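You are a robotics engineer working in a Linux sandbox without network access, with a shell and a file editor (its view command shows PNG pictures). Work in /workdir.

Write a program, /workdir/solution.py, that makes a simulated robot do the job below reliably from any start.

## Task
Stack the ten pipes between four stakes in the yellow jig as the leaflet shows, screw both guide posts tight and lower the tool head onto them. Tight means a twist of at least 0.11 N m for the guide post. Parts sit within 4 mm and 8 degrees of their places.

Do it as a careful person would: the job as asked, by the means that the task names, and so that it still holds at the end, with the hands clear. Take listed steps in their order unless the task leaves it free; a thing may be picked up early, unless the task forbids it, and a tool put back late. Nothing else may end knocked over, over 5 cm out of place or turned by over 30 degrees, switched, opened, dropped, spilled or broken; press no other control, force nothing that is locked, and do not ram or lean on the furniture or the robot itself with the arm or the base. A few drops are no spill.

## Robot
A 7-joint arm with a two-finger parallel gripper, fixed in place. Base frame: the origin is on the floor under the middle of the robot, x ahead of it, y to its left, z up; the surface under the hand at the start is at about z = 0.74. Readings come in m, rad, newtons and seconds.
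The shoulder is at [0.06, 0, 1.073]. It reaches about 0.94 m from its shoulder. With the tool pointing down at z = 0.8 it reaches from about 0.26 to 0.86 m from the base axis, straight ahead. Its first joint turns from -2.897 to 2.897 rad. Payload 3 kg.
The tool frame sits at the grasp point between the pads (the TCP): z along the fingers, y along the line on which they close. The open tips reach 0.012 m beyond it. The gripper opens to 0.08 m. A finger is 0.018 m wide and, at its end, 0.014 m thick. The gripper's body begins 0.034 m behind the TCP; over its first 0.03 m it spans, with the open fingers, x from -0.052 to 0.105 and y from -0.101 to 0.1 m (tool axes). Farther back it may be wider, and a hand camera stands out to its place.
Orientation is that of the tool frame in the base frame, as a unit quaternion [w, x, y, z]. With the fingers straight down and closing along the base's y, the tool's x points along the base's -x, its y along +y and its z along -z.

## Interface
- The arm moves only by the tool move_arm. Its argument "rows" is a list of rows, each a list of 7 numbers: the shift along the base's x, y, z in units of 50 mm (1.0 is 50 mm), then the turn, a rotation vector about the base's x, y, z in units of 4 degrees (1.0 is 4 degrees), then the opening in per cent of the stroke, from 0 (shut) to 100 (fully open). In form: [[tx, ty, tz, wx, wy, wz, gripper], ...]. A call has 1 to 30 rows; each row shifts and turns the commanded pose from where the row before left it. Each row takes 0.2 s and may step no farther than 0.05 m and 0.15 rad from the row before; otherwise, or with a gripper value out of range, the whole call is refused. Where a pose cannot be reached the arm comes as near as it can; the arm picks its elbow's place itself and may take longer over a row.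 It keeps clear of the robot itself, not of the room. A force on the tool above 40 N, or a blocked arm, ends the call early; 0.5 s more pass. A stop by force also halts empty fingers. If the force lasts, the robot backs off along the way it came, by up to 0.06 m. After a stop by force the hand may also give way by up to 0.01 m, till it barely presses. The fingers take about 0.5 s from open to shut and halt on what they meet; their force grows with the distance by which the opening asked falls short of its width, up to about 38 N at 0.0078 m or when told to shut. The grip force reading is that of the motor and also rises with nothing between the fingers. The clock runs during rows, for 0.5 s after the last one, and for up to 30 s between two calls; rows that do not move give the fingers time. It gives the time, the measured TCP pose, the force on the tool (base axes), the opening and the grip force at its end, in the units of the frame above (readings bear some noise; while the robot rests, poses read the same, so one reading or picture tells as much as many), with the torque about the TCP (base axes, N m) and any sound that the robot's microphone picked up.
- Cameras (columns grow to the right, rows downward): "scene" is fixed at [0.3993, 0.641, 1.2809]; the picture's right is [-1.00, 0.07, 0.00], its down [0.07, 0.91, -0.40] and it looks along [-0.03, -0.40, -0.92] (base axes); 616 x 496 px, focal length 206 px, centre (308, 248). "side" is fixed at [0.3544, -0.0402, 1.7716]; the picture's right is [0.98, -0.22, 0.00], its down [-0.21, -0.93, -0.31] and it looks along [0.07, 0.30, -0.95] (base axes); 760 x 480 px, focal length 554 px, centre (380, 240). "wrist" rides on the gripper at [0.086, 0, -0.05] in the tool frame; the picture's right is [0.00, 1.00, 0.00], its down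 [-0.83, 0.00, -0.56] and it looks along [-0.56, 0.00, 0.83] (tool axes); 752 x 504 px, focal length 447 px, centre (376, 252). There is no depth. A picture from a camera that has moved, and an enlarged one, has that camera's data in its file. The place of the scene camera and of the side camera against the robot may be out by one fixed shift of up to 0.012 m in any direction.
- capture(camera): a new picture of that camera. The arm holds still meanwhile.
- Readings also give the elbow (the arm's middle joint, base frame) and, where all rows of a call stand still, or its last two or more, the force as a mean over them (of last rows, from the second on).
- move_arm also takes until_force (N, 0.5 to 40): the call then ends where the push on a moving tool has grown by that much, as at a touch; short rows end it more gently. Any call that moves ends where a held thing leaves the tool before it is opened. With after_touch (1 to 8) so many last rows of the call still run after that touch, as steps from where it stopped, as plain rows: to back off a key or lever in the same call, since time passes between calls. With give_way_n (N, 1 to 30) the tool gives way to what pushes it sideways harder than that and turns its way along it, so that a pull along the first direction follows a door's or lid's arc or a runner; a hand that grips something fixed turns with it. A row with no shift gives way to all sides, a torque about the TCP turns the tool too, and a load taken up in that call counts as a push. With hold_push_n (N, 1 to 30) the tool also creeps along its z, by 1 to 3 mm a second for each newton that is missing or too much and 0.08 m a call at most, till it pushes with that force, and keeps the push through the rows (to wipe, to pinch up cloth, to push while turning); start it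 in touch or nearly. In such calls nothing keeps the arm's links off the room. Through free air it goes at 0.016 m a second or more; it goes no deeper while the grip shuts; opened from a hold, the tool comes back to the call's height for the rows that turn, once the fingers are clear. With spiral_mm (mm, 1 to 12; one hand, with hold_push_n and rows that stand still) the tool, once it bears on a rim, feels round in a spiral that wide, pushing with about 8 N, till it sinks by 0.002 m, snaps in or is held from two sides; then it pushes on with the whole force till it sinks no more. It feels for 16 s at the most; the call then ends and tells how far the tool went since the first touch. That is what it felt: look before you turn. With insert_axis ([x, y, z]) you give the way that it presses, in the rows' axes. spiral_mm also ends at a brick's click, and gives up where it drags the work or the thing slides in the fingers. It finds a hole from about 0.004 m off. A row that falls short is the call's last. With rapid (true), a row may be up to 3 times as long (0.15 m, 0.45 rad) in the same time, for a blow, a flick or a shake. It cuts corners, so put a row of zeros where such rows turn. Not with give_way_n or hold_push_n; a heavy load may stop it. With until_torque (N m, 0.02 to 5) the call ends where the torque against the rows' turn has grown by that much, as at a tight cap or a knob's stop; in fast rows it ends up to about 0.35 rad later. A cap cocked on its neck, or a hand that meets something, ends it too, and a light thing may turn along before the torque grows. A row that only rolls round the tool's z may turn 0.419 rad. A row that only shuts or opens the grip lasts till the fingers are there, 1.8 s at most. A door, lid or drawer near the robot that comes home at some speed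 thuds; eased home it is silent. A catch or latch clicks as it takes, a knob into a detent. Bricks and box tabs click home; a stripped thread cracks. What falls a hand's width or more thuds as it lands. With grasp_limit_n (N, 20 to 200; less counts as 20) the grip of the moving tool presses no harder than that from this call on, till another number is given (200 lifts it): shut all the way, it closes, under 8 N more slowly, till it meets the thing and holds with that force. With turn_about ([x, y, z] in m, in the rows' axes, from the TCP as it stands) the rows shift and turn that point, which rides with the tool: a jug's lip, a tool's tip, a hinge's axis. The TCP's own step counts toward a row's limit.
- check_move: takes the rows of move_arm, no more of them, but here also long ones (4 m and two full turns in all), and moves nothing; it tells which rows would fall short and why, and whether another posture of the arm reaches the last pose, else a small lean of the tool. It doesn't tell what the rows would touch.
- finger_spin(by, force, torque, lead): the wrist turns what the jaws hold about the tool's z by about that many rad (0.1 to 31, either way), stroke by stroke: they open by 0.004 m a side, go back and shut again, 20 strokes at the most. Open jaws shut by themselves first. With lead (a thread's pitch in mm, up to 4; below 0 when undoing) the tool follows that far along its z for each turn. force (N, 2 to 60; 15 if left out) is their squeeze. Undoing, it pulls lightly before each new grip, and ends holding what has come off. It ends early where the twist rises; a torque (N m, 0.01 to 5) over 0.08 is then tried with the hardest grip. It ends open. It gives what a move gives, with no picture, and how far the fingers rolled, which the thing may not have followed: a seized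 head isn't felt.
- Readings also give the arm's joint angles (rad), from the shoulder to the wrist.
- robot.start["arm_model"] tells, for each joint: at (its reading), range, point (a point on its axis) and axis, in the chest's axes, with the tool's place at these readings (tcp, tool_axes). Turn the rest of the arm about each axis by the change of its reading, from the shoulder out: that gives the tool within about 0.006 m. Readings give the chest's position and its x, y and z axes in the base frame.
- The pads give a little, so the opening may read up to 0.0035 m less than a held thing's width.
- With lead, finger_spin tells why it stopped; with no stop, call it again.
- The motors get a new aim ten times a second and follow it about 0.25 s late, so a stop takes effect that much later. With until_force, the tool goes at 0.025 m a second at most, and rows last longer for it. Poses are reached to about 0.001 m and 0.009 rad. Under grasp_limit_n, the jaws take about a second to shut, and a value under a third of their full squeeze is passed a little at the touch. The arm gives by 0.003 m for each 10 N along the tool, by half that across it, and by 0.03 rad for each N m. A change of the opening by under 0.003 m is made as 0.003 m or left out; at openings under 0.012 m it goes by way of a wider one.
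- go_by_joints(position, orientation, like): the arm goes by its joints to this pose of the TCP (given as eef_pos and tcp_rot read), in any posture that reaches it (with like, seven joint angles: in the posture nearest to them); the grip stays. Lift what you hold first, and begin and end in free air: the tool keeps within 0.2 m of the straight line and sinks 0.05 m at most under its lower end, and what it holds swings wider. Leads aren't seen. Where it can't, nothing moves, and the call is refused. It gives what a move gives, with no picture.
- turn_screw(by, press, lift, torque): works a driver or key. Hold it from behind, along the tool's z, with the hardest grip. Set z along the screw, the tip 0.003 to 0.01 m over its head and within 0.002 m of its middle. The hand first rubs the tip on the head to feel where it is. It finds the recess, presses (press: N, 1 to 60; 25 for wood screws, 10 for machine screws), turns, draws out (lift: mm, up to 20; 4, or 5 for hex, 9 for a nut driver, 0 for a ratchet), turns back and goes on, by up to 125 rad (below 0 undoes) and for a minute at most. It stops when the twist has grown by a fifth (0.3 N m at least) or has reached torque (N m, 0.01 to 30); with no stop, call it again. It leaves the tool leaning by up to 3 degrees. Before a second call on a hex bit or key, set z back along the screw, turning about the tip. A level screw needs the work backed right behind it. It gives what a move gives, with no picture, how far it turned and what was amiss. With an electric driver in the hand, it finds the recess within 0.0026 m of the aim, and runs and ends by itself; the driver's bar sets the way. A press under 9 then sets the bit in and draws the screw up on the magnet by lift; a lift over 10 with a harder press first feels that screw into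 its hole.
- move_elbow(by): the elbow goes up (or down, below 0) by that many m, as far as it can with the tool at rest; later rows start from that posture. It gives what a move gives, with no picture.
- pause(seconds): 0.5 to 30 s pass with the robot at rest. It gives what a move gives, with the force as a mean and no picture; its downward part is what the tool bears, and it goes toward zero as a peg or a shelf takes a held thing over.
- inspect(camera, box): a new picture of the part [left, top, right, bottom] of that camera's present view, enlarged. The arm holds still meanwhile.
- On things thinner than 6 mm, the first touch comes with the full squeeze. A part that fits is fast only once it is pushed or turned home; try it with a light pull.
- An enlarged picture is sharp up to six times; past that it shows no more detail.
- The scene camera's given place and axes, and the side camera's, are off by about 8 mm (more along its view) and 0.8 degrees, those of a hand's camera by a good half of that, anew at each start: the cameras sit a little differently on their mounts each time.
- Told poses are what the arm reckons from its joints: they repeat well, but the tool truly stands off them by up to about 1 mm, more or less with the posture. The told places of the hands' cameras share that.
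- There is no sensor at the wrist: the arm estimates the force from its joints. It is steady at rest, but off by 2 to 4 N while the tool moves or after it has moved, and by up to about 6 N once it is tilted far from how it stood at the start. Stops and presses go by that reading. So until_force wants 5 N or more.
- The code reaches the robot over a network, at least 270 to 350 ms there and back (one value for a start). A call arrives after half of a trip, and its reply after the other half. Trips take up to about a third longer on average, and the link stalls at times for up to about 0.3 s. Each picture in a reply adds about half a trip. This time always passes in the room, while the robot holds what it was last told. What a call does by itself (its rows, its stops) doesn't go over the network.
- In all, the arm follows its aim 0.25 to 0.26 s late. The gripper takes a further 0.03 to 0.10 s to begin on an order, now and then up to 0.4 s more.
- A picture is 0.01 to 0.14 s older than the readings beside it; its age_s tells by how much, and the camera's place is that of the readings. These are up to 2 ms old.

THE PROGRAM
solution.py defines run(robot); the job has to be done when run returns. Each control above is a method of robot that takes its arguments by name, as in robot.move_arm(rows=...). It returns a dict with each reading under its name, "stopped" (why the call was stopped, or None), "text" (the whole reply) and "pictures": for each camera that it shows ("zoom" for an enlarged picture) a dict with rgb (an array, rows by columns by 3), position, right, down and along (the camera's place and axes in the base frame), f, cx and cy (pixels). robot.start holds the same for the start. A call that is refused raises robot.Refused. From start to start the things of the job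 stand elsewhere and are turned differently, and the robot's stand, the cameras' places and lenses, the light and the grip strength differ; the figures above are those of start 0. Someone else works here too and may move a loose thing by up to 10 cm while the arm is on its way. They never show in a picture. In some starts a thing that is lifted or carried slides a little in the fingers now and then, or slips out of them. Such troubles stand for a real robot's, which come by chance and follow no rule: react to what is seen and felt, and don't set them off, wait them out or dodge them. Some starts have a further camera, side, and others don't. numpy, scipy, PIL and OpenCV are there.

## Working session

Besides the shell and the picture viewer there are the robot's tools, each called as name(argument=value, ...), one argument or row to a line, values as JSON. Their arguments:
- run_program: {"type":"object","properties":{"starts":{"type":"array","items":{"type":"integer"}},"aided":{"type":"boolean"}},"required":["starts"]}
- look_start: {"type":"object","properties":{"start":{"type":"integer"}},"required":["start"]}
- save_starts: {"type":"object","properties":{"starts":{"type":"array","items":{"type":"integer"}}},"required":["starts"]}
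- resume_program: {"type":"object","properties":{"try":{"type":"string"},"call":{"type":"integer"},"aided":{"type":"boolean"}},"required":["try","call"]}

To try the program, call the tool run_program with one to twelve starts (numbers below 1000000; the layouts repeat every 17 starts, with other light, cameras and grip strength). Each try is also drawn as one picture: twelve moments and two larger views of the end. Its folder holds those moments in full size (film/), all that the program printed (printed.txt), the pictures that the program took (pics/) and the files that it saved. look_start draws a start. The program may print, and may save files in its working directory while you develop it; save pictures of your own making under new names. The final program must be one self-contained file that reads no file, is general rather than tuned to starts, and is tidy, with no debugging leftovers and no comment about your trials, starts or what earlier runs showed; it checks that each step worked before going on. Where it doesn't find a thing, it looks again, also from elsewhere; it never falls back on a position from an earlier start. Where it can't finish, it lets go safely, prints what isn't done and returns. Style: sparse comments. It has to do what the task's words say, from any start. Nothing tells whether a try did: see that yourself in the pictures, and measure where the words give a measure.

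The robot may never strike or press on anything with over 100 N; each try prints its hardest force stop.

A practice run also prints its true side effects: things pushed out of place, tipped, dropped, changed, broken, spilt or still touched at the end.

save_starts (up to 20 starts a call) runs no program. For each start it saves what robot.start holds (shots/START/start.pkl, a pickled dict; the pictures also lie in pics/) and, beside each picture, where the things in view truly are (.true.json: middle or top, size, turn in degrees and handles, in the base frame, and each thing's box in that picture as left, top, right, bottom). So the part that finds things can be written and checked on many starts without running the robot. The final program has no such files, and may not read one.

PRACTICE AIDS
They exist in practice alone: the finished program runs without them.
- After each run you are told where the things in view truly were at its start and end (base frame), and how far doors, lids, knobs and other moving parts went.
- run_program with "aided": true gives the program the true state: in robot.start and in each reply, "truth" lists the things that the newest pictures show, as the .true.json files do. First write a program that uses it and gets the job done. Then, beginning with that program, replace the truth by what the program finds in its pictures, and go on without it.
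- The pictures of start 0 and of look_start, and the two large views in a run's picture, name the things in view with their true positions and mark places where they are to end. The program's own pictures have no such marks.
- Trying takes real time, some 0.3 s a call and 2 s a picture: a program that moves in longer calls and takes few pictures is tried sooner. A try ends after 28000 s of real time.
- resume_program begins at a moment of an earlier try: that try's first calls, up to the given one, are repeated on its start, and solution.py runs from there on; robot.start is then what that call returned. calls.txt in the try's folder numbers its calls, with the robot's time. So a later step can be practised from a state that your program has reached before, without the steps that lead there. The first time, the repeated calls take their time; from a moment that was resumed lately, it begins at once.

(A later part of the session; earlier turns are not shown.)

run_program(
  starts=[101,103,104,107,108,112,113,117],
  aided=true,
)

```text
start 101: the program ran to its end; ended at 418 s after 205 calls; force stops 0; side effects: none; picture: runs/007_start101/film.png
truly, at the start (base frame, m): short pipe middle [0.204, 0.485, 0.771], turned 45.0 degrees; short pipe middle [0.574, 0.114, 0.771], turned 45.0 degrees; short pipe middle [0.247, 0.532, 0.771], turned 45.0 degrees; short pipe middle [0.616, 0.163, 0.771], turned 45.0 degrees; short pipe middle [0.289, 0.581, 0.771], turned 45.0 degrees; short pipe middle [0.662, 0.208, 0.771], turned 45.0 degrees; short pipe middle [0.337, 0.624, 0.771], turned 45.0 degrees; short pipe middle [0.705, 0.255, 0.771], turned 45.0 degrees; short pipe middle [0.379, 0.671, 0.771], turned 45.0 degrees; short pipe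 middle [0.757, 0.294, 0.771], turned 45.0 degrees; blue stake middle [0.136, 0.617, 0.783], turned -45.0 degrees; blue stake middle [0.175, 0.656, 0.783], turned -45.0 degrees; blue stake middle [0.214, 0.695, 0.783], turned -45.0 degrees; blue stake middle [0.253, 0.734, 0.783], turned -45.0 degrees; red tool head middle [0.404, 0.312, 0.783], turned 144.0 degrees; guide post middle [0.728, 0.078, 0.854], turned -45.0 degrees
truly, at the end (base frame, m): short pipe middle [0.519, 0.352, 0.79], turned -45.0 degrees; short pipe middle [0.479, 0.393, 0.818], turned 135.0 degrees; short pipe middle [0.491, 0.378, 0.79], turned -45.0 degrees; short pipe middle [0.451, 0.42, 0.818], turned 135.0 degrees; short pipe middle [0.464, 0.406, 0.79], turned -45.0 degrees; short pipe middle [0.491, 0.379, 0.845], turned 135.0 degrees; short pipe middle [0.434, 0.431, 0.79], turned -45.0 degrees; short pipe middle [0.465, 0.407, 0.845], turned 135.0 degrees; short pipe middle [0.505, 0.365, 0.818], turned -45.0 degrees; short pipe middle [0.478, 0.393, 0.872], turned 135.0 degrees; blue stake middle [0.568, 0.365, 0.789], turned -45.0 degrees; blue stake middle [0.451, 0.483, 0.789], turned -45.0 degrees; blue stake middle [0.504, 0.302, 0.789], turned -45.0 degrees; blue stake middle [0.387, 0.419, 0.789], turned -39.0 degrees; red tool head middle [0.478, 0.392, 0.931], turned 135.0 degrees; guide post middle [0.39, 0.48, 0.862], turned -45.0 degrees
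.   0.  -0.1] 293.9 F [1.0, -1.4, 0.0] w 0.035 0.1  
grip 295.1 F [0.8, -1.3, -0.4] w 0.0157 42.8  
 go z 0.9501 span 0.501 err [-1.   0.7  0.5] [ 0.  -0.1 -0.1] 300.1 F [1.2, -1.0, -5.1] w 0.0157 43.3  
 go z 0.9495 span 0.501 err [-0.4  0.1 -0.1] [-0.1 -0.  -0.1] 301.6 F [1.1, -1.1, -5.7] w 0.0157 43.3  
 go z 0.9347 span 0.498 err [ 0.7 -0.8  6.1] [-0.1 -0.1 -0.2] 303.4 F [3.0, -3.2, -5.2] w 0.0157 42.9 stopped in row 1: the force on the tool changed by as much as was asked; the commanded pose now lies on the row's line, as far along as the tool got 
spin z 0.9306 379.7 F [2.3, -0.3, -1.3] w 0.0255 0.0 the twist at the wrist rose to the torque asked for 
['fingers rolled: 18.85', 'strokes: 8', 'stopped: the twist at the wrist rose to the torque asked for']
 go z 1.0206 span 0.517 err [-0.1 -0.4  0. ] [0. 0. 0.] 381.7 F [0.6, 0.8, -1.6] w 0.0357 0.1  
 go z 1.0205 span 0.518 err [-0.4 -0.3 -0.1] [-0.2 -0.1 -0.4] 383.1 F [0.8, -0.2, -1.7] w 0.0357 0.0  
POST 0.045 0
 go z 0.9833 span 0.667 err [ 0.4 -0.2  1.3] [-0.   0.1 -0.2] 387.9 F [0.1, -0.4, 0.0] w 0.0357 0.1  
 go z 0.9225 span 0.660 err [-0.3  0.6  0.5] [-0.   0.1 -0.1] 389.8 F [1.8, -1.8, -0.2] w 0.0357 0.1  
grip 391.1 F [1.9, -1.4, 0.3] w 0.0157 42.8  
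 go z 0.9927 span 0.509 err [ 184.1 -120.8   43.1] [-0.1  0.1 -0.2] 392.6 F [1.9, -0.6, -1.0] w 0.0 32.7 stopped in row 4: the held thing left the tool; the commanded pose is now the measured one 
LOST
 go z 1.1340 span 0.569 err [-0.2  0.  -0.6] [-0.2  0.1 -0.2] 395.4 F [2.5, -0.1, -1.1] w 0.0 33.8  
 go z 1.0302 span 0.373 err [-0.7 -0.1  0.2] [ 0.1 -0.3  0.1] 398.4 F [2.2, 0.6, -1.2] w 0.0 33.2  
 go z 0.8788 span 0.291 err [ 0.1 -0.1  0. ] [-0.1  0.2  0.1] 400.9 F [1.0, -0.9, -0.9] w 0.0794 0.1  
head [0.404 0.312 0.   ] 9.0 [0.404 0.312 0.   ] 9.0
 go z 0.8128 span 0.326 err [-0.3  0.3 -0.2] [-0.   0.1  0.1] 402.9 F [1.3, -0.4, -1.8] w 0.0794 0.1  
grip 404.6 F [1.0, -0.3, -1.6] w 0.0598 42.6  
 go z 1.0077 span 0.431 err [0.1 0.1 0.7] [-0.  -0.1 -0.1] 407.5 F [0.8, 0.5, -5.8] w 0.0598 42.5  
 go z 1.0075 span 0.431 err [0.3 0.3 0.5] [ 0.1  0.1 -0.1] 409.0 F [0.7, 0.5, -5.9] w 0.0598 42.9  
 go z 0.9662 span 0.423 err [ 0.5 -0.8  4.2] [1.1 0.9 0. ] 411.6 F [2.6, -3.5, -0.5] w 0.0598 43.1  
grip 413.3 F [1.1, -0.6, -1.9] w 0.0798 0.1  
 go z 1.0632 span 0.448 err [-0.3  0.5 -3.8] [-1.1 -0.8  0.1] 414.8 F [-0.2, -2.1, -2.2] w 0.0798 0.0  
view go z 1.0493 span 0.308 err [-0.3  0.4 -3.3] [-0.5 -0.9  0.2] 417.1 F [1.1, -0.9, -1.4] w 0.0798 0.0

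start 103: the program ran to its end; ended at 520 s after 214 calls; force stops 0; side effects: none; picture: runs/007_start103/film.png
truly, at the start (base frame, m): short pipe middle [0.274, 0.485, 0.771], turned 45.0 degrees; short pipe middle [0.645, 0.114, 0.771], turned 45.0 degrees; short pipe middle [0.318, 0.532, 0.771], turned 45.0 degrees; short pipe middle [0.687, 0.163, 0.771], turned 45.0 degrees; short pipe middle [0.36, 0.581, 0.771], turned 45.0 degrees; short pipe middle [0.732, 0.208, 0.771], turned 45.0 degrees; short pipe middle [0.407, 0.624, 0.771], turned 45.0 degrees; short pipe middle [0.775, 0.255, 0.771], turned 45.0 degrees; short pipe middle [0.45, 0.671, 0.771], turned 45.0 degrees; short pipe middle [0.827, 0.294, 0.771], turned 45.0 degrees; blue stake middle [0.207, 0.617, 0.783], turned -45.0 degrees; blue stake middle [0.246, 0.656, 0.783], turned -45.0 degrees; blue stake middle [0.285, 0.695, 0.783], turned -45.0 degrees; blue stake middle [0.324, 0.734, 0.783], turned -45.0 degrees; red tool head middle [0.455, 0.294, 0.783], turned -49.0 degrees; guide post middle [0.799, 0.078, 0.854], turned -45.0 degrees
truly, at the end (base frame, m): short pipe middle [0.588, 0.35, 0.79], turned -45.0 degrees; short pipe middle [0.548, 0.393, 0.818], turned 135.0 degrees; short pipe middle [0.561, 0.378, 0.79], turned -45.0 degrees; short pipe middle [0.521, 0.42, 0.818], turned 135.0 degrees; short pipe middle [0.534, 0.406, 0.79], turned -45.0 degrees; short pipe middle [0.562, 0.378, 0.845], turned 135.0 degrees; short pipe middle [0.506, 0.432, 0.79], turned -45.0 degrees; short pipe middle [0.535, 0.407, 0.845], turned 135.0 degrees; short pipe middle [0.575, 0.365, 0.818], turned -45.0 degrees; short pipe middle [0.549, 0.393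, 0.872], turned 135.0 degrees; blue stake middle [0.638, 0.366, 0.789], turned -45.0 degrees; blue stake middle [0.521, 0.483, 0.789], turned -45.0 degrees; blue stake middle [0.575, 0.302, 0.789], turned -45.0 degrees; blue stake middle [0.457, 0.419, 0.789], turned -45.0 degrees; red tool head middle [0.549, 0.393, 0.939], turned -45.0 degrees; guide post middle [0.46, 0.48, 0.862], turned -45.0 degrees
] [-0.1  0.1  0.1] 397.2 F [-1.0, -0.1, 2.3] w 0.0357 0.0  
 go z 0.9217 span 0.704 err [ 0.5  0.4 -0.3] [-0.1  0.1  0.1] 399.3 F [-0.3, -0.2, 1.1] w 0.0357 0.1  
grip 400.5 F [-0.3, -0.3, 0.9] w 0.0158 33.6  
 go z 0.9496 span 0.544 err [-0.2 -0.1 -0. ] [-0.1  0.1  0.1] 403.9 F [-1.7, -0.9, -3.2] w 0.0158 33.8  
 go z 0.9497 span 0.544 err [ 0.  -0.4  0.1] [-0.1  0.1  0.1] 405.6 F [-1.7, -0.8, -3.0] w 0.0158 34.3  
 go z 0.9347 span 0.541 err [ 0.6 -0.4  6.1] [-0.1  0.  -0. ] 407.4 F [-0.8, -0.2, -0.7] w 0.0158 33.7 stopped in row 1: the force on the tool changed by as much as was asked; the commanded pose now lies on the row's line, as far along as the tool got 
grip 408.7 F [-0.7, 0.0, 1.7] w 0.0357 0.0  
 go z 0.9366 span 0.568 err [-0.5  0.  -0.1] [ 0.3 -0.3  0. ] 410.3 F [-1.2, -1.0, 0.1] w 0.0357 0.1  
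spin z 0.9340 471.1 F [0.0, 0.4, 1.2] w 0.0257 0.0  
['chest axes: [[1.0, 0.0, 0.0], [0.0, 1.0, 0.0], [0.0, 0.0, 1.0]]', 'fingers rolled: 17.453', 'strokes: 7']
spin z 0.9342 494.6 F [-0.4, 0.3, 1.5] w 0.0254 0.0 the twist at the wrist rose to the torque asked for 
['fingers rolled: 1.745', 'strokes: 3', 'stopped: the twist at the wrist rose to the torque asked for']
 go z 1.0240 span 0.587 err [-0.2  0.1 -0.2] [ 0.1  0.1 -0. ] 496.6 F [-1.0, -0.5, 0.6] w 0.0357 0.0  
 go z 1.0235 span 0.585 err [ 0.  -0.4 -0.7] [ 0.1  0.1 -0.4] 498.1 F [0.0, -1.3, 1.8] w 0.0357 0.1  
 go z 1.0296 span 0.423 err [-0.5  0.  -0.4] [ 0.1  0.  -0.3] 500.7 F [-0.2, -2.0, 2.2] w 0.0357 0.0  
 go z 0.8835 span 0.405 err [0.  0.6 0.5] [ 0.   0.3 -0.1] 502.9 F [-1.7, -1.7, 1.6] w 0.08 0.1  
head [0.455 0.294 0.   ] -4.0 [0.455 0.294 0.   ] -4.0
 go z 0.8126 span 0.408 err [-0.1  0.3 -0.4] [ 0.  -0.1 -0.1] 505.0 F [-1.1, -1.6, 1.9] w 0.08 0.0  
grip 506.8 F [-1.0, -2.0, 2.2] w 0.0601 34.0  
 go z 1.0068 span 0.557 err [-0.7  0.8 -0.2] [0.1 0.  0. ] 509.9 F [-2.2, 0.8, -4.0] w 0.0601 34.5  
 go z 1.0064 span 0.557 err [-0.4  0.3 -0.6] [0.1 0.  0. ] 511.5 F [-2.1, 0.8, -4.3] w 0.0601 34.4  
 go z 0.9691 span 0.547 err [ 0.4 -0.5  7.1] [ 0.1  0.  -0.1] 514.4 F [-0.1, -1.5, -5.2] w 0.0598 33.9 stopped in row 2: the force on the tool changed by as much as was asked; the commanded pose now lies on the row's line, as far along as the tool got 
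grip 515.6 F [0.3, -1.5, 1.3] w 0.08 0.0  
 go z 1.0672 span 0.575 err [-0.6  0.6  0.2] [-0.3 -0.1  0.4] 517.1 F [1.1, -0.4, 1.0] w 0.08 0.2  
view go z 1.0520 span 0.357 err [-0.1  0.9 -0.6] [ 0. -0. -0.] 519.7 F [-1.1, -0.7, 1.3] w 0.08 0.1

start 104: the program ran to its end; ended at 499 s after 209 calls; force stops 0; side effects: none; picture: runs/007_start104/film.png
truly, at the start (base frame, m): short pipe middle [0.133, 0.485, 0.771], turned 45.0 degrees; short pipe middle [0.504, 0.114, 0.771], turned 45.0 degrees; short pipe middle [0.176, 0.532, 0.771], turned 45.0 degrees; short pipe middle [0.545, 0.163, 0.771], turned 45.0 degrees; short pipe middle [0.218, 0.581, 0.771], turned 45.0 degrees; short pipe middle [0.591, 0.208, 0.771], turned 45.0 degrees; short pipe middle [0.266, 0.624, 0.771], turned 45.0 degrees; short pipe middle [0.634, 0.256, 0.771], turned 45.0 degrees; short pipe middle [0.309, 0.671, 0.771], turned 45.0 degrees; short pipe middle [0.686, 0.294, 0.771], turned 45.0 degrees; blue stake middle [0.065, 0.617, 0.783], turned -45.0 degrees; blue stake middle [0.104, 0.656, 0.783], turned -45.0 degrees; blue stake middle [0.143, 0.695, 0.783], turned -45.0 degrees; blue stake middle [0.182, 0.734, 0.783], turned -45.0 degrees; red tool head middle [0.276, 0.296, 0.783], turned -50.0 degrees; guide post middle [0.658, 0.078, 0.854], turned -45.0 degrees
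truly, at the end (base frame, m): short pipe middle [0.449, 0.353, 0.79], turned -45.0 degrees; short pipe middle [0.407, 0.393, 0.818], turned 135.0 degrees; short pipe middle [0.42, 0.378, 0.79], turned -45.0 degrees; short pipe middle [0.379, 0.42, 0.818], turned 135.0 degrees; short pipe middle [0.394, 0.407, 0.791], turned -45.0 degrees; short pipe middle [0.42, 0.378, 0.845], turned 135.0 degrees; short pipe middle [0.366, 0.434, 0.791], turned -45.0 degrees; short pipe middle [0.393, 0.407, 0.845], turned 135.0 degrees; short pipe middle [0.435, 0.366, 0.818], turned -45.0 degrees; short pipe middle [0.407, 0.393, 0.872], turned 135.0 degrees; blue stake middle [0.497, 0.366, 0.789], turned -39.0 degrees; blue stake middle [0.38, 0.483, 0.789], turned -45.0 degrees; blue stake middle [0.433, 0.302, 0.789], turned -45.0 degrees; blue stake middle [0.316, 0.419, 0.789], turned -46.0 degrees; red tool head middle [0.407, 0.393, 0.939], turned -45.0 degrees; guide post middle [0.319, 0.48, 0.862], turned -45.0 degrees
4', 'strokes: 9', 'stopped: the twist at the wrist rose to the torque asked for']
 go z 1.0203 span 0.482 err [ 0.2 -0.3  0. ] [0. 0. 0.] 380.3 F [-0.8, 0.5, 0.5] w 0.0355 0.0  
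 go z 1.0200 span 0.483 err [ 0.2 -0.1 -0.3] [ 0.2 -0.2 -0.2] 381.7 F [-0.8, 1.8, -1.3] w 0.0355 0.0  
POST 0.045 0
 go z 0.9837 span 0.600 err [ 1.1 -0.6  1.7] [ 0.2 -0.2  0. ] 386.4 F [1.1, 0.9, 0.4] w 0.0355 0.0  
 go z 0.9220 span 0.591 err [0.8 0.1 0. ] [ 0.2 -0.2  0. ] 388.3 F [-1.6, 0.3, 1.1] w 0.0355 0.0  
grip 389.5 F [-0.7, -0.9, 0.5] w 0.0158 31.0  
 go z 0.9494 span 0.451 err [-0.1  0.1 -0.2] [-0.1 -0.   0.1] 392.9 F [0.6, 1.1, -3.8] w 0.0158 30.6  
 go z 0.9495 span 0.451 err [ 0.  -0.3 -0.1] [-0.1 -0.   0.1] 394.4 F [0.6, 1.2, -3.8] w 0.0158 31.4  
 go z 0.9346 span 0.447 err [0.5 0.  6. ] [-0.1 -0.   0.1] 396.3 F [-1.0, 0.2, -0.7] w 0.0158 31.1 stopped in row 1: the force on the tool changed by as much as was asked; the commanded pose now lies on the row's line, as far along as the tool got 
spin z 0.9298 473.8 F [-0.1, 0.8, 0.2] w 0.0256 0.1 the twist at the wrist rose to the torque asked for 
['fingers rolled: 19.199', 'strokes: 8', 'stopped: the twist at the wrist rose to the torque asked for']
 go z 1.0203 span 0.467 err [-0.5 -0.1  0.5] [0. 0. 0.] 475.9 F [-0.8, 0.6, 0.4] w 0.0355 0.0  
 go z 1.0197 span 0.469 err [-0.3  0.1 -0.2] [-0.1 -0.1  0. ] 477.4 F [1.8, -1.1, 1.0] w 0.0355 0.0  
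 go z 1.0293 span 0.330 err [ 0.4 -0.1 -0.7] [-0.1 -0.1  0.2] 479.9 F [0.6, 2.0, 0.4] w 0.0355 0.1  
 go z 0.8832 span 0.279 err [0.2 0.5 0.2] [-0.1 -0.   0.1] 482.0 F [1.9, 0.4, 1.6] w 0.08 0.0  
head [0.276 0.296 0.   ] -5.0 [0.276 0.296 0.   ] -5.0
 go z 0.8129 span 0.283 err [ 0.   0.6 -0.1] [-0.2 -0.2  0.2] 483.9 F [-0.7, -0.4, 0.4] w 0.08 0.1  
grip 485.7 F [-0.8, -0.7, 0.3] w 0.06 31.5  
 go z 1.0066 span 0.458 err [ 0.5 -0.2 -0.4] [ 0.   0.3 -0.3] 488.9 F [1.0, -0.2, -6.0] w 0.06 31.2  
 go z 1.0070 span 0.458 err [ 0.2 -0.4  0. ] [ 0.   0.3 -0.3] 490.4 F [1.1, -0.2, -6.1] w 0.06 30.8  
 go z 0.9689 span 0.446 err [0.2 0.1 6.9] [-0.   0.1 -0.1] 493.2 F [-0.3, 1.0, -4.2] w 0.06 31.0 stopped in row 2: the force on the tool changed by as much as was asked; the commanded pose now lies on the row's line, as far along as the tool got 
grip 494.2 F [-0.5, 0.0, 0.9] w 0.08 0.1  
 go z 1.0671 span 0.480 err [-0.4 -0.4  0.1] [ 0.   0.  -0.1] 495.6 F [0.1, 1.0, 0.2] w 0.08 0.0  
view go z 1.0524 span 0.268 err [ 0.2 -0.1 -0.2] [ 0.3 -0.2 -0. ] 498.1 F [-0.1, -0.7, 1.1] w 0.08 0.0

start 107: the program ran to its end; ended at 515 s after 210 calls; force stops 0; side effects: none; picture: runs/007_start107/film.png
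truly, at the start (base frame, m): short pipe middle [0.239, 0.52, 0.771], turned 45.0 degrees; short pipe middle [0.61, 0.15, 0.771], turned 45.0 degrees; short pipe middle [0.282, 0.568, 0.771], turned 45.0 degrees; short pipe middle [0.651, 0.199, 0.771], turned 45.0 degrees; short pipe middle [0.324, 0.616, 0.771], turned 45.0 degrees; short pipe middle [0.697, 0.243, 0.771], turned 45.0 degrees; short pipe middle [0.372, 0.659, 0.771], turned 45.0 degrees; short pipe middle [0.74, 0.291, 0.771], turned 45.0 degrees; short pipe middle [0.415, 0.707, 0.771], turned 45.0 degrees; short pipe middle [0.792, 0.329, 0.771], turned 45.0 degrees; blue stake middle [0.172, 0.652, 0.783], turned -45.0 degrees; blue stake middle [0.211, 0.691, 0.783], turned -45.0 degrees; blue stake middle [0.249, 0.73, 0.783], turned -45.0 degrees; blue stake middle [0.288, 0.769, 0.783], turned -45.0 degrees; red tool head middle [0.412, 0.288, 0.783], turned -23.0 degrees; guide post middle [0.764, 0.113, 0.854], turned -45.0 degrees
truly, at the end (base frame, m): short pipe middle [0.554, 0.387, 0.79], turned -45.0 degrees; short pipe middle [0.513, 0.427, 0.818], turned 135.0 degrees; short pipe middle [0.526, 0.413, 0.79], turned -45.0 degrees; short pipe middle [0.485, 0.455, 0.818], turned 135.0 degrees; short pipe middle [0.498, 0.441, 0.79], turned -45.0 degrees; short pipe middle [0.527, 0.414, 0.845], turned 135.0 degrees; short pipe middle [0.471, 0.468, 0.791], turned -45.0 degrees; short pipe middle [0.499, 0.441, 0.845], turned 135.0 degrees; short pipe middle [0.541, 0.401, 0.818], turned -45.0 degrees; short pipe middle [0.513, 0.428, 0.872], turned 135.0 degrees; blue stake middle [0.603, 0.401, 0.789], turned -45.0 degrees; blue stake middle [0.486, 0.518, 0.789], turned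 -45.0 degrees; blue stake middle [0.539, 0.337, 0.789], turned -45.0 degrees; blue stake middle [0.422, 0.455, 0.789], turned -45.0 degrees; red tool head middle [0.513, 0.428, 0.94], turned -45.0 degrees; guide post middle [0.425, 0.515, 0.862], turned -45.0 degrees
ST 0.045 0
 go z 1.0524 span 0.709 err [-4.4  2.3 70.4] [ 0.2 -0.2  0.1] 395.7 F [0.3, -0.3, 1.6] w 0.0357 0.0  ['out of reach, approached as far as the arm can: row 15 (row 15: the arm is stretched; short by 0.006 m and 0.0 rad)']
 go z 0.9216 span 0.702 err [-1.2  0.6 -0.4] [ 0.1 -0.1  0.1] 398.1 F [1.2, -0.2, 0.3] w 0.0357 0.0  
grip 399.3 F [0.9, -0.7, 2.1] w 0.0156 43.5  
 go z 0.9494 span 0.557 err [-0.4  0.4 -0.2] [0.1 0.2 0.1] 402.6 F [0.8, 0.0, -3.2] w 0.0156 43.5  
 go z 0.9488 span 0.557 err [-0.6  0.5 -0.8] [0.1 0.4 0.1] 404.2 F [0.5, -0.2, -3.5] w 0.0156 43.8  
 go z 0.9345 span 0.554 err [-0.3 -0.3  5.9] [0.1 0.2 0.1] 406.0 F [0.5, -0.3, -2.2] w 0.0156 43.4 stopped in row 1: the force on the tool changed by as much as was asked; the commanded pose now lies on the row's line, as far along as the tool got 
spin z 0.9303 465.4 F [1.2, -0.7, -1.1] w 0.0258 0.1  
['chest axes: [[1.0, 0.0, 0.0], [0.0, 1.0, 0.0], [0.0, 0.0, 1.0]]', 'fingers rolled: 17.279', 'strokes: 7']
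spin z 0.9301 489.2 F [-0.1, 0.3, 0.9] w 0.0255 0.1 the twist at the wrist rose to the torque asked for 
['fingers rolled: 1.71', 'strokes: 3', 'stopped: the twist at the wrist rose to the torque asked for']
 go z 1.0205 span 0.571 err [-0.3  0.   0.4] [0. 0. 0.] 491.3 F [-0.4, -0.5, -0.1] w 0.0357 0.0  
 go z 1.0201 span 0.572 err [-0.2  0.2 -0.1] [ 0.1 -0.2  0.5] 492.7 F [0.0, -0.6, 0.0] w 0.0357 0.2  
 go z 1.0299 span 0.419 err [-0.8  0.  -0.1] [ 0.2 -0.2  0.1] 495.3 F [0.3, -0.4, 1.1] w 0.0357 0.1  
 go z 0.8832 span 0.367 err [0.1 0.2 0.2] [0.2 0.3 0.2] 497.6 F [-0.3, 0.0, 0.5] w 0.0796 0.1  
head [0.412 0.288 0.   ] 22.0 [0.412 0.288 0.   ] 22.0
 go z 0.8133 span 0.371 err [0.1 0.6 0.3] [0.1 0.3 0.2] 499.6 F [0.6, -0.2, 0.9] w 0.0796 0.1  
grip 501.5 F [0.5, -0.5, 0.9] w 0.0598 43.6  
 go z 1.0067 span 0.553 err [ 0.3  0.1 -0.3] [-0.1 -0.   0.3] 504.9 F [0.8, -0.4, -6.0] w 0.0598 44.0  
 go z 1.0069 span 0.553 err [ 0.2 -0.1 -0.1] [-0.1 -0.   0.3] 506.6 F [0.7, -0.4, -5.6] w 0.0598 44.0  
 go z 0.9698 span 0.544 err [0.  0.2 7.8] [0.2 0.2 0.3] 509.5 F [0.5, -0.6, -4.5] w 0.0598 43.5 stopped in row 2: the force on the tool changed by as much as was asked; the commanded pose now lies on the row's line, as far along as the tool got 
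grip 510.8 F [0.6, -0.7, 0.7] w 0.0799 0.2  
 go z 1.0667 span 0.571 err [-0.1 -0.8 -0.3] [-0.2 -0.2 -0.2] 512.3 F [0.1, -0.4, 0.6] w 0.0799 0.1  
view go z 1.0524 span 0.352 err [ 0.1 -0.5 -0.2] [ 0. -0. -0.] 514.7 F [-0.2, 0.6, 1.0] w 0.0799 0.1

start 108: the program ran to its end; ended at 509 s after 210 calls; force stops 0; side effects: none; picture: runs/007_start108/film.png
truly, at the start (base frame, m): short pipe middle [0.204, 0.485, 0.771], turned 45.0 degrees; short pipe middle [0.574, 0.114, 0.771], turned 45.0 degrees; short pipe middle [0.247, 0.532, 0.771], turned 45.0 degrees; short pipe middle [0.616, 0.163, 0.771], turned 45.0 degrees; short pipe middle [0.289, 0.581, 0.771], turned 45.0 degrees; short pipe middle [0.662, 0.208, 0.771], turned 45.0 degrees; short pipe middle [0.337, 0.624, 0.771], turned 45.0 degrees; short pipe middle [0.705, 0.255, 0.771], turned 45.0 degrees; short pipe middle [0.379, 0.671, 0.771], turned 45.0 degrees; short pipe middle [0.757, 0.294, 0.771], turned 45.0 degrees; blue stake middle [0.136, 0.617, 0.783], turned -45.0 degrees; blue stake middle [0.175, 0.656, 0.783], turned -45.0 degrees; blue stake middle [0.214, 0.695, 0.783], turned -45.0 degrees; blue stake middle [0.253, 0.734, 0.783], turned -45.0 degrees; red tool head middle [0.395, 0.3, 0.783], turned -48.0 degrees; guide post middle [0.728, 0.078, 0.854], turned -45.0 degrees
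truly, at the end (base frame, m): short pipe middle [0.518, 0.351, 0.791], turned -45.0 degrees; short pipe middle [0.478, 0.392, 0.818], turned 135.0 degrees; short pipe middle [0.491, 0.378, 0.79], turned -45.0 degrees; short pipe middle [0.451, 0.42, 0.818], turned 135.0 degrees; short pipe middle [0.464, 0.406, 0.79], turned -45.0 degrees; short pipe middle [0.491, 0.379, 0.845], turned 135.0 degrees; short pipe middle [0.435, 0.432, 0.79], turned -45.0 degrees; short pipe middle [0.464, 0.407, 0.845], turned 135.0 degrees; short pipe middle [0.504, 0.365, 0.818], turned -45.0 degrees; short pipe middle [0.478, 0.392, 0.872], turned 135.0 degrees; blue stake middle [0.568, 0.365, 0.789], turned -46.0 degrees; blue stake middle [0.45, 0.483, 0.789], turned -45.0 degrees; blue stake middle [0.504, 0.302, 0.789], turned -45.0 degrees; blue stake middle [0.387, 0.419, 0.789], turned -45.0 degrees; red tool head middle [0.478, 0.393, 0.94], turned -45.0 degrees; guide post middle [0.39, 0.48, 0.862], turned -45.0 degrees
z 1.0202 span 0.518 err [ 0.4  0.1 -0.3] [-0.2 -0.2  0.2] 385.0 F [0.1, 0.7, 0.0] w 0.0364 0.0  
POST 0.045 0
 go z 0.9826 span 0.667 err [ 0.5 -0.2  0.6] [ 0.1  0.1 -0.1] 390.0 F [-1.1, 0.5, 0.9] w 0.0364 0.1  
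 go z 0.9226 span 0.660 err [ 0.4 -0.4  0.6] [ 0.1  0.1 -0.1] 392.0 F [-0.9, 0.8, -0.2] w 0.0364 0.1  
grip 393.6 F [-0.6, 0.7, 0.0] w 0.0158 37.6  
 go z 0.9497 span 0.509 err [ 0.  -0.4  0.1] [-0.1 -0.  -0.1] 397.0 F [-0.7, 1.0, -3.1] w 0.0158 38.4  
 go z 0.9493 span 0.509 err [ 0.  -0.5 -0.3] [-0.1 -0.   0. ] 398.6 F [-0.7, 0.8, -3.7] w 0.0158 37.5  
 go z 0.9351 span 0.506 err [ 0.1 -0.6  6.5] [-0.1 -0.   0. ] 400.4 F [0.3, 0.7, -1.6] w 0.0158 38.5 stopped in row 1: the force on the tool changed by as much as was asked; the commanded pose now lies on the row's line, as far along as the tool got 
spin z 0.9316 460.2 F [-1.3, 0.4, -0.5] w 0.0256 0.0  
['chest axes: [[1.0, 0.0, 0.0], [0.0, 1.0, 0.0], [0.0, 0.0, 1.0]]', 'fingers rolled: 17.279', 'strokes: 7']
spin z 0.9314 483.6 F [-1.2, 0.5, -0.3] w 0.0256 0.0 the twist at the wrist rose to the torque asked for 
['fingers rolled: 1.71', 'strokes: 3', 'stopped: the twist at the wrist rose to the torque asked for']
 go z 1.0211 span 0.526 err [ 0.2 -0.1 -0.3] [0. 0. 0.] 485.6 F [-1.6, 0.0, -1.4] w 0.0356 0.0  
 go z 1.0216 span 0.525 err [-0.1  0.2  0.3] [ 0.  -0.1  0. ] 487.1 F [-0.3, 0.0, 0.0] w 0.0356 0.0  
 go z 1.0295 span 0.373 err [-0.5  0.6 -0.5] [ 0.1 -0.2  0.1] 489.6 F [0.0, 0.7, 0.1] w 0.0356 0.0  
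 go z 0.8785 span 0.274 err [-0.  -0.9 -0.3] [-0.   0.4 -0.1] 492.1 F [0.5, 0.6, 1.0] w 0.0796 0.1  
head [0.395 0.3   0.   ] -3.0 [0.395 0.3   0.   ] -3.0
 go z 0.8132 span 0.311 err [-0.3 -1.2  0.2] [0.  0.2 0. ] 494.3 F [-0.6, 0.1, 1.1] w 0.0796 0.0  
grip 496.1 F [-0.6, 1.0, 1.0] w 0.0598 38.1  
 go z 1.0072 span 0.431 err [ 0.  -0.7  0.2] [ 0.3  0.2 -0. ] 499.2 F [-0.2, 0.3, -5.9] w 0.0598 37.7  
 go z 1.0068 span 0.431 err [ 0.2 -0.6 -0.2] [ 0.3  0.2 -0. ] 500.8 F [0.0, 0.3, -5.9] w 0.0598 37.9  
 go z 0.9693 span 0.423 err [ 0.2 -0.5  7.3] [ 0.1 -0.1  0.2] 503.6 F [-1.7, -1.3, -1.6] w 0.0598 38.0 stopped in row 2: the force on the tool changed by as much as was asked; the commanded pose now lies on the row's line, as far along as the tool got 
grip 504.9 F [-0.6, 0.7, 0.3] w 0.0799 0.0  
 go z 1.0667 span 0.448 err [-0.7 -0.2 -0.3] [0.  0.  0.2] 506.4 F [0.1, 0.3, -0.1] w 0.0799 0.0  
view go z 1.0520 span 0.308 err [-0.4  0.5 -0.6] [ 0. -0. -0.] 508.8 F [0.2, 1.0, -0.2] w 0.0799 0.1

start 112: the program ran to its end; ended at 402 s after 203 calls; force stops 0; side effects: none; picture: runs/007_start112/film.png
truly, at the start (base frame, m): short pipe middle [0.133, 0.556, 0.771], turned 45.0 degrees; short pipe middle [0.504, 0.185, 0.771], turned 45.0 degrees; short pipe middle [0.176, 0.603, 0.771], turned 45.0 degrees; short pipe middle [0.545, 0.234, 0.771], turned 45.0 degrees; short pipe middle [0.218, 0.652, 0.771], turned 45.0 degrees; short pipe middle [0.591, 0.279, 0.771], turned 45.0 degrees; short pipe middle [0.266, 0.694, 0.771], turned 45.0 degrees; short pipe middle [0.634, 0.326, 0.771], turned 45.0 degrees; short pipe middle [0.309, 0.742, 0.771], turned 45.0 degrees; short pipe middle [0.686, 0.365, 0.771], turned 45.0 degrees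; blue stake middle [0.065, 0.688, 0.783], turned -45.0 degrees; blue stake middle [0.104, 0.727, 0.783], turned -45.0 degrees; blue stake middle [0.143, 0.765, 0.783], turned -45.0 degrees; blue stake middle [0.182, 0.804, 0.783], turned -45.0 degrees; red tool head middle [0.31, 0.332, 0.783], turned -43.0 degrees; guide post middle [0.658, 0.148, 0.854], turned -45.0 degrees
truly, at the end (base frame, m): short pipe middle [0.449, 0.423, 0.79], turned -45.0 degrees; short pipe middle [0.405, 0.461, 0.818], turned 135.0 degrees; short pipe middle [0.421, 0.45, 0.79], turned -45.0 degrees; short pipe middle [0.379, 0.491, 0.818], turned 135.0 degrees; short pipe middle [0.393, 0.477, 0.791], turned -45.0 degrees; short pipe middle [0.419, 0.448, 0.845], turned 135.0 degrees; short pipe middle [0.366, 0.505, 0.791], turned -45.0 degrees; short pipe middle [0.392, 0.476, 0.845], turned 135.0 degrees; short pipe middle [0.435, 0.437, 0.818], turned -45.0 degrees; short pipe middle [0.405, 0.462, 0.872], turned 135.0 degrees; blue stake middle [0.497, 0.436, 0.789], turned -45.0 degrees; blue stake middle [0.057, 0.729, 0.75], turned -107.0 degrees; blue stake middle [0.433, 0.372, 0.789], turned -45.0 degrees; blue stake middle [0.316, 0.49, 0.789], turned -45.0 degrees; red tool head middle [0.407, 0.463, 0.931], turned -45.0 degrees; guide post middle [0.319, 0.551, 0.862], turned -45.0 degrees
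.531 err [ 0.2 -0.   0.1] [-0.3 -0.1 -0.3] 278.9 F [0.1, -0.9, 0.5] w 0.035 0.0  
grip 280.1 F [0.0, -0.8, 0.4] w 0.0156 44.2  
 go z 0.9493 span 0.527 err [-0.2  0.2 -0.3] [0.1 0.1 0. ] 285.1 F [0.0, -0.9, -2.9] w 0.0156 44.2  
 go z 0.9495 span 0.527 err [ 0.1 -0.1 -0.1] [ 0.1  0.1 -0.1] 286.6 F [-0.2, -0.9, -2.9] w 0.0156 44.0  
 go z 0.9347 span 0.524 err [-0.4  0.5  6.1] [ 0.1  0.1 -0.1] 288.3 F [-0.6, -0.6, -1.5] w 0.0156 44.3 stopped in row 1: the force on the tool changed by as much as was asked; the commanded pose now lies on the row's line, as far along as the tool got 
spin z 0.9321 364.9 F [-0.6, -0.6, 1.4] w 0.0256 0.0 the twist at the wrist rose to the torque asked for 
['fingers rolled: 19.076', 'strokes: 8', 'stopped: the twist at the wrist rose to the torque asked for']
 go z 1.0223 span 0.541 err [-0.2 -0.6  0.2] [0.1 0.1 0. ] 366.8 F [0.5, -0.9, 1.5] w 0.0356 0.0  
 go z 1.0218 span 0.543 err [-0.5 -0.3 -0.3] [-0.1  0.1 -0.2] 368.1 F [-0.4, -0.7, 0.6] w 0.0356 0.1  
POST 0.045 0
 go z 0.9829 span 0.618 err [-0.   0.1  0.9] [0.2 0.  0. ] 372.7 F [0.1, -0.7, 1.8] w 0.0356 0.1  
 go z 0.9225 span 0.609 err [-0.2  0.5  0.5] [0.2 0.  0. ] 374.6 F [-0.1, -1.4, 0.5] w 0.0356 0.2  
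grip 375.8 F [0.0, -1.4, 0.4] w 0.0156 43.8  
 go z 0.9997 span 0.493 err [ 173.6 -112.1   50.1] [0.1 0.  0. ] 377.6 F [0.6, 0.2, 1.2] w 0.0 34.4 stopped in row 5: the held thing left the tool; the commanded pose is now the measured one 
LOST
 go z 1.1344 span 0.555 err [-0.3 -0.3 -0.2] [ 0.1  0.  -0.1] 380.2 F [-0.4, -2.0, 0.2] w 0.0 34.1  
 go z 1.0297 span 0.380 err [ 0.4 -0.5 -0.3] [ 0.3 -0.1  0.1] 383.0 F [-0.5, -1.2, 1.1] w 0.0 34.0  
 go z 0.8839 span 0.328 err [-0.4  0.   0.9] [ 0.1  0.3 -0.2] 385.1 F [-1.4, -0.7, 1.4] w 0.08 0.1  
head [0.31  0.332 0.   ] 2.0 [0.31  0.332 0.   ] 2.0
 go z 0.8127 span 0.332 err [ 0.3 -0.5 -0.3] [-0.3 -0.1  0.1] 386.9 F [0.8, -1.1, 0.6] w 0.08 0.1  
grip 388.6 F [1.1, -1.4, 0.8] w 0.06 43.5  
 go z 1.0077 span 0.510 err [ 0.3 -0.1  0.7] [0.2 0.1 0.1] 391.8 F [-0.5, 0.6, -4.1] w 0.06 44.3  
 go z 1.0074 span 0.510 err [ 0.2 -0.1  0.4] [0.2 0.1 0.1] 393.2 F [-0.6, 1.1, -4.4] w 0.06 43.9  
 go z 0.9653 span 0.500 err [ 0.2 -0.2  3.3] [0.9 1.2 0. ] 395.8 F [-1.6, -2.1, 2.4] w 0.06 43.7  
grip 397.5 F [-1.6, -0.7, 1.2] w 0.08 0.0  
 go z 1.0664 span 0.530 err [-0.3 -0.7 -0.6] [-0.3 -0.4 -0.1] 399.0 F [-0.4, -0.8, 1.1] w 0.08 0.0  
view go z 1.0523 span 0.316 err [ 0.1 -0.2 -0.3] [-0.3 -0.  -0.2] 401.4 F [0.4, 0.7, 1.0] w 0.08 0.0

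start 113: the program ran to its end; ended at 519 s after 210 calls; force stops 0; side effects: none; picture: runs/007_start113/film.png
truly, at the start (base frame, m): short pipe middle [0.204, 0.556, 0.771], turned 45.0 degrees; short pipe middle [0.574, 0.185, 0.771], turned 45.0 degrees; short pipe middle [0.247, 0.603, 0.771], turned 45.0 degrees; short pipe middle [0.616, 0.234, 0.771], turned 45.0 degrees; short pipe middle [0.289, 0.652, 0.771], turned 45.0 degrees; short pipe middle [0.662, 0.279, 0.771], turned 45.0 degrees; short pipe middle [0.337, 0.694, 0.771], turned 45.0 degrees; short pipe middle [0.705, 0.326, 0.771], turned 45.0 degrees; short pipe middle [0.38, 0.742, 0.771], turned 45.0 degrees; short pipe middle [0.757, 0.365, 0.771], turned 45.0 degrees; blue stake middle [0.136, 0.688, 0.783], turned -45.0 degrees; blue stake middle [0.175, 0.727, 0.783], turned -45.0 degrees; blue stake middle [0.214, 0.765, 0.783], turned -45.0 degrees; blue stake middle [0.253, 0.804, 0.783], turned -45.0 degrees; red tool head middle [0.381, 0.361, 0.783], turned -44.0 degrees; guide post middle [0.728, 0.148, 0.854], turned -45.0 degrees
truly, at the end (base frame, m): short pipe middle [0.518, 0.422, 0.79], turned -45.0 degrees; short pipe middle [0.476, 0.462, 0.818], turned 135.0 degrees; short pipe middle [0.49, 0.449, 0.79], turned -45.0 degrees; short pipe middle [0.449, 0.49, 0.818], turned 135.0 degrees; short pipe middle [0.463, 0.476, 0.791], turned -45.0 degrees; short pipe middle [0.49, 0.448, 0.845], turned 135.0 degrees; short pipe middle [0.435, 0.503, 0.79], turned -45.0 degrees; short pipe middle [0.463, 0.476, 0.845], turned 135.0 degrees; short pipe middle [0.505, 0.436, 0.818], turned -45.0 degrees; short pipe middle [0.477, 0.462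, 0.872], turned 135.0 degrees; blue stake middle [0.568, 0.436, 0.789], turned -45.0 degrees; blue stake middle [0.45, 0.553, 0.789], turned -45.0 degrees; blue stake middle [0.504, 0.372, 0.789], turned -45.0 degrees; blue stake middle [0.387, 0.49, 0.789], turned -45.0 degrees; red tool head middle [0.477, 0.462, 0.94], turned -45.0 degrees; guide post middle [0.39, 0.551, 0.862], turned -45.0 degrees
.1  
 go z 1.0183 span 0.574 err [-0.3  0.1  0.1] [0.1 0.  0. ] 394.4 F [1.1, -0.3, 0.0] w 0.0357 0.2  
POST 0.045 0
 go z 0.9829 span 0.684 err [0.1 0.3 0.9] [-0.1  0.3  0.2] 399.4 F [0.3, -0.2, -1.9] w 0.0357 0.0  
 go z 0.9224 span 0.676 err [-0.7  0.6  0.4] [-0.   0.2  0.1] 401.8 F [1.9, -0.7, -0.9] w 0.0357 0.0  
grip 403.1 F [1.7, -1.2, -0.1] w 0.0156 33.6  
 go z 0.9503 span 0.547 err [-0.2  0.1  0.7] [-0.1 -0.   0. ] 406.4 F [1.2, -0.2, -2.9] w 0.0156 33.4  
 go z 0.9499 span 0.547 err [-0.3  0.   0.3] [-0.1  0.1  0. ] 408.0 F [1.1, -0.2, -3.6] w 0.0156 33.8  
 go z 0.9346 span 0.544 err [-0.6  0.2  6. ] [0. 0. 0.] 409.8 F [0.7, -0.6, -2.4] w 0.0156 33.5 stopped in row 1: the force on the tool changed by as much as was asked; the commanded pose now lies on the row's line, as far along as the tool got 
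spin z 0.9293 469.5 F [0.2, 0.0, -0.3] w 0.0258 0.1  
['chest axes: [[1.0, 0.0, 0.0], [0.0, 1.0, 0.0], [0.0, 0.0, 1.0]]', 'fingers rolled: 17.279', 'strokes: 7']
spin z 0.9290 493.4 F [1.1, 0.5, -0.2] w 0.0255 0.2 the twist at the wrist rose to the torque asked for 
['fingers rolled: 1.763', 'strokes: 3', 'stopped: the twist at the wrist rose to the torque asked for']
 go z 1.0188 span 0.565 err [-0.5 -0.6 -0.2] [0. 0. 0.] 495.4 F [0.2, 0.4, -0.8] w 0.0357 0.2  
 go z 1.0186 span 0.563 err [-0.1  0.  -0.4] [ 0.  -0.1  0.1] 496.9 F [1.1, -0.7, 0.3] w 0.0357 0.1  
 go z 1.0296 span 0.419 err [-1.   0.2 -0.4] [ 0.  -0.1  0.2] 499.5 F [0.8, -1.4, 0.1] w 0.0357 0.0  
 go z 0.8828 span 0.395 err [ 0.4 -0.4 -0.2] [-0.2 -0.1  0.1] 501.8 F [0.0, -0.4, 0.2] w 0.0798 0.0  
head [0.381 0.361 0.   ] 1.0 [0.381 0.361 0.   ] 1.0
 go z 0.8137 span 0.399 err [ 0.  -0.2  0.7] [-0.3 -0.2  0.1] 503.8 F [0.7, 0.1, 0.5] w 0.0798 0.1  
grip 505.6 F [1.5, -0.4, -0.2] w 0.0598 34.7  
 go z 1.0060 span 0.553 err [ 0.6 -0.2 -1. ] [0.1 0.1 0.2] 508.8 F [-0.3, -0.2, -7.1] w 0.0598 34.3  
 go z 1.0064 span 0.553 err [ 0.4 -0.3 -0.6] [0.1 0.  0.2] 510.4 F [-0.4, -0.2, -6.7] w 0.0598 34.6  
 go z 0.9694 span 0.543 err [ 0.1 -0.2  7.4] [0. 0. 0.] 513.2 F [-0.6, 0.0, -4.8] w 0.0598 34.0 stopped in row 2: the force on the tool changed by as much as was asked; the commanded pose now lies on the row's line, as far along as the tool got 
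grip 514.5 F [0.2, -0.9, 0.1] w 0.0798 0.1  
 go z 1.0666 span 0.571 err [-0.3 -0.3 -0.4] [-0.   0.1  0. ] 516.0 F [-1.0, -0.4, -0.7] w 0.0798 0.1  
view go z 1.0518 span 0.353 err [-0.1 -0.2 -0.8] [ 0.2  0.  -0. ] 518.6 F [1.2, -0.3, 0.0] w 0.0798 0.0

start 117: the program ran to its end; ended at 749 s after 213 calls; force stops 0; side effects: none; picture: runs/007_start117/film.png
truly, at the start (base frame, m): short pipe middle [0.168, 0.52, 0.771], turned 45.0 degrees; short pipe middle [0.539, 0.15, 0.771], turned 45.0 degrees; short pipe middle [0.212, 0.568, 0.771], turned 45.0 degrees; short pipe middle [0.58, 0.199, 0.771], turned 45.0 degrees; short pipe middle [0.254, 0.616, 0.771], turned 45.0 degrees; short pipe middle [0.626, 0.243, 0.771], turned 45.0 degrees; short pipe middle [0.301, 0.659, 0.771], turned 45.0 degrees; short pipe middle [0.669, 0.291, 0.771], turned 45.0 degrees; short pipe middle [0.344, 0.707, 0.771], turned 45.0 degrees; short pipe middle [0.721, 0.329, 0.771], turned 45.0 degrees; blue stake middle [0.101, 0.652, 0.783], turned -45.0 degrees; blue stake middle [0.14, 0.691, 0.783], turned -45.0 degrees; blue stake middle [0.179, 0.73, 0.783], turned -45.0 degrees; blue stake middle [0.218, 0.769, 0.783], turned -45.0 degrees; red tool head middle [0.354, 0.284, 0.783], turned -48.0 degrees; guide post middle [0.693, 0.113, 0.854], turned -45.0 degrees
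truly, at the end (base frame, m): short pipe middle [0.484, 0.388, 0.79], turned -45.0 degrees; short pipe middle [0.442, 0.428, 0.818], turned 135.0 degrees; short pipe middle [0.455, 0.413, 0.79], turned -45.0 degrees; short pipe middle [0.415, 0.455, 0.818], turned 135.0 degrees; short pipe middle [0.428, 0.441, 0.79], turned -45.0 degrees; short pipe middle [0.456, 0.414, 0.845], turned 135.0 degrees; short pipe middle [0.401, 0.469, 0.791], turned -45.0 degrees; short pipe middle [0.428, 0.441, 0.845], turned 135.0 degrees; short pipe middle [0.469, 0.4, 0.818], turned -45.0 degrees; short pipe middle [0.442, 0.427, 0.872], turned 135.0 degrees; blue stake middle [0.533, 0.401, 0.789], turned -45.0 degrees; blue stake middle [0.415, 0.518, 0.789], turned -45.0 degrees; blue stake middle [0.469, 0.337, 0.789], turned -45.0 degrees; blue stake middle [0.352, 0.455, 0.789], turned -45.0 degrees; red tool head middle [0.442, 0.428, 0.94], turned -45.0 degrees; guide post middle [0.354, 0.515, 0.862], turned -41.0 degrees
58 0.0  
POST 0.045 0
 go z 0.9828 span 0.641 err [ 0.1 -0.   0.8] [ 0.2  0.3 -0.2] 510.8 F [0.6, 0.0, 2.8] w 0.0358 0.1  
 go z 0.9213 span 0.633 err [-0.6  0.7 -0.7] [ 0.2  0.4 -0.1] 512.8 F [0.8, -1.0, 2.4] w 0.0358 0.0  
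grip 514.0 F [0.3, -1.5, 2.3] w 0.0158 23.1  
 go z 0.9502 span 0.499 err [-0.7  0.8  0.6] [0.1 0.  0.3] 517.1 F [0.8, -1.1, -1.5] w 0.0158 23.1  
 go z 0.9499 span 0.499 err [-0.6  0.3  0.3] [-0.   0.1  0.1] 518.6 F [0.8, -0.7, -1.8] w 0.0158 23.1  
 go z 0.9350 span 0.496 err [-0.4 -0.2  6.4] [-0.   0.1  0.1] 520.3 F [-0.2, -0.8, 0.5] w 0.0158 23.3 stopped in row 1: the force on the tool changed by as much as was asked; the commanded pose now lies on the row's line, as far along as the tool got 
spin z 0.9315 589.4 F [0.0, 0.4, 2.0] w 0.0257 0.1  
['chest axes: [[1.0, 0.0, 0.0], [0.0, 1.0, 0.0], [0.0, 0.0, 1.0]]', 'fingers rolled: 20.246', 'strokes: 7']
spin z 0.9316 656.2 F [0.6, -0.3, 1.7] w 0.0256 0.0  
['chest axes: [[1.0, 0.0, 0.0], [0.0, 1.0, 0.0], [0.0, 0.0, 1.0]]', 'fingers rolled: 15.708', 'strokes: 6']
spin z 0.9315 722.6 F [0.0, -0.6, 1.9] w 0.0256 0.0  
['chest axes: [[1.0, 0.0, 0.0], [0.0, 1.0, 0.0], [0.0, 0.0, 1.0]]', 'fingers rolled: 15.708', 'strokes: 6']
 go z 1.0214 span 0.516 err [-0.6  0.3 -0.1] [0. 0. 0.] 724.5 F [-0.3, -0.9, 0.4] w 0.0356 0.0  
 go z 1.0216 span 0.515 err [ 0.  -0.2  0.1] [0.1 0.  0.2] 728.2 F [0.7, 0.0, 1.1] w 0.0356 0.1  
 go z 1.0296 span 0.374 err [-0.4  0.  -0.4] [ 0.1 -0.2  0. ] 730.5 F [1.7, 0.3, 1.3] w 0.0356 0.0  
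 go z 0.8830 span 0.321 err [-0.1 -0.5  0. ] [0.1 0.4 0.1] 732.5 F [0.2, -0.3, 2.3] w 0.08 0.1  
head [0.354 0.284 0.   ] -3.0 [0.354 0.284 0.   ] -3.0
 go z 0.8133 span 0.325 err [0.4 0.1 0.3] [0.1 0.1 0.2] 734.4 F [0.8, -1.6, 2.3] w 0.08 0.1  
grip 736.1 F [1.5, -1.7, 2.5] w 0.06 22.7  
 go z 1.0071 span 0.505 err [-0.9  0.1  0.1] [-0.  -0.3 -0.3] 739.3 F [0.1, -0.5, -4.4] w 0.06 23.5  
 go z 1.0070 span 0.505 err [ 0.1 -0.6  0. ] [-0.  -0.3 -0.3] 740.7 F [-0.1, -0.1, -4.7] w 0.06 22.9  
 go z 0.9693 span 0.495 err [0.3 0.  7.3] [ 0.2  0.2 -0.3] 743.5 F [-0.2, -1.0, -1.8] w 0.06 22.9 stopped in row 2: the force on the tool changed by as much as was asked; the commanded pose now lies on the row's line, as far along as the tool got 
grip 744.7 F [0.5, -0.3, 1.1] w 0.08 0.0  
 go z 1.0667 span 0.525 err [-0.6 -0.2 -0.3] [ 0.  -0.4  0.3] 746.1 F [-0.1, -0.4, 1.7] w 0.08 0.1  
view go z 1.0523 span 0.309 err [ 0.2 -0.9 -0.3] [ 0.1 -0.1  0.3] 748.3 F [0.2, -1.5, 1.6] w 0.08 0.0
```

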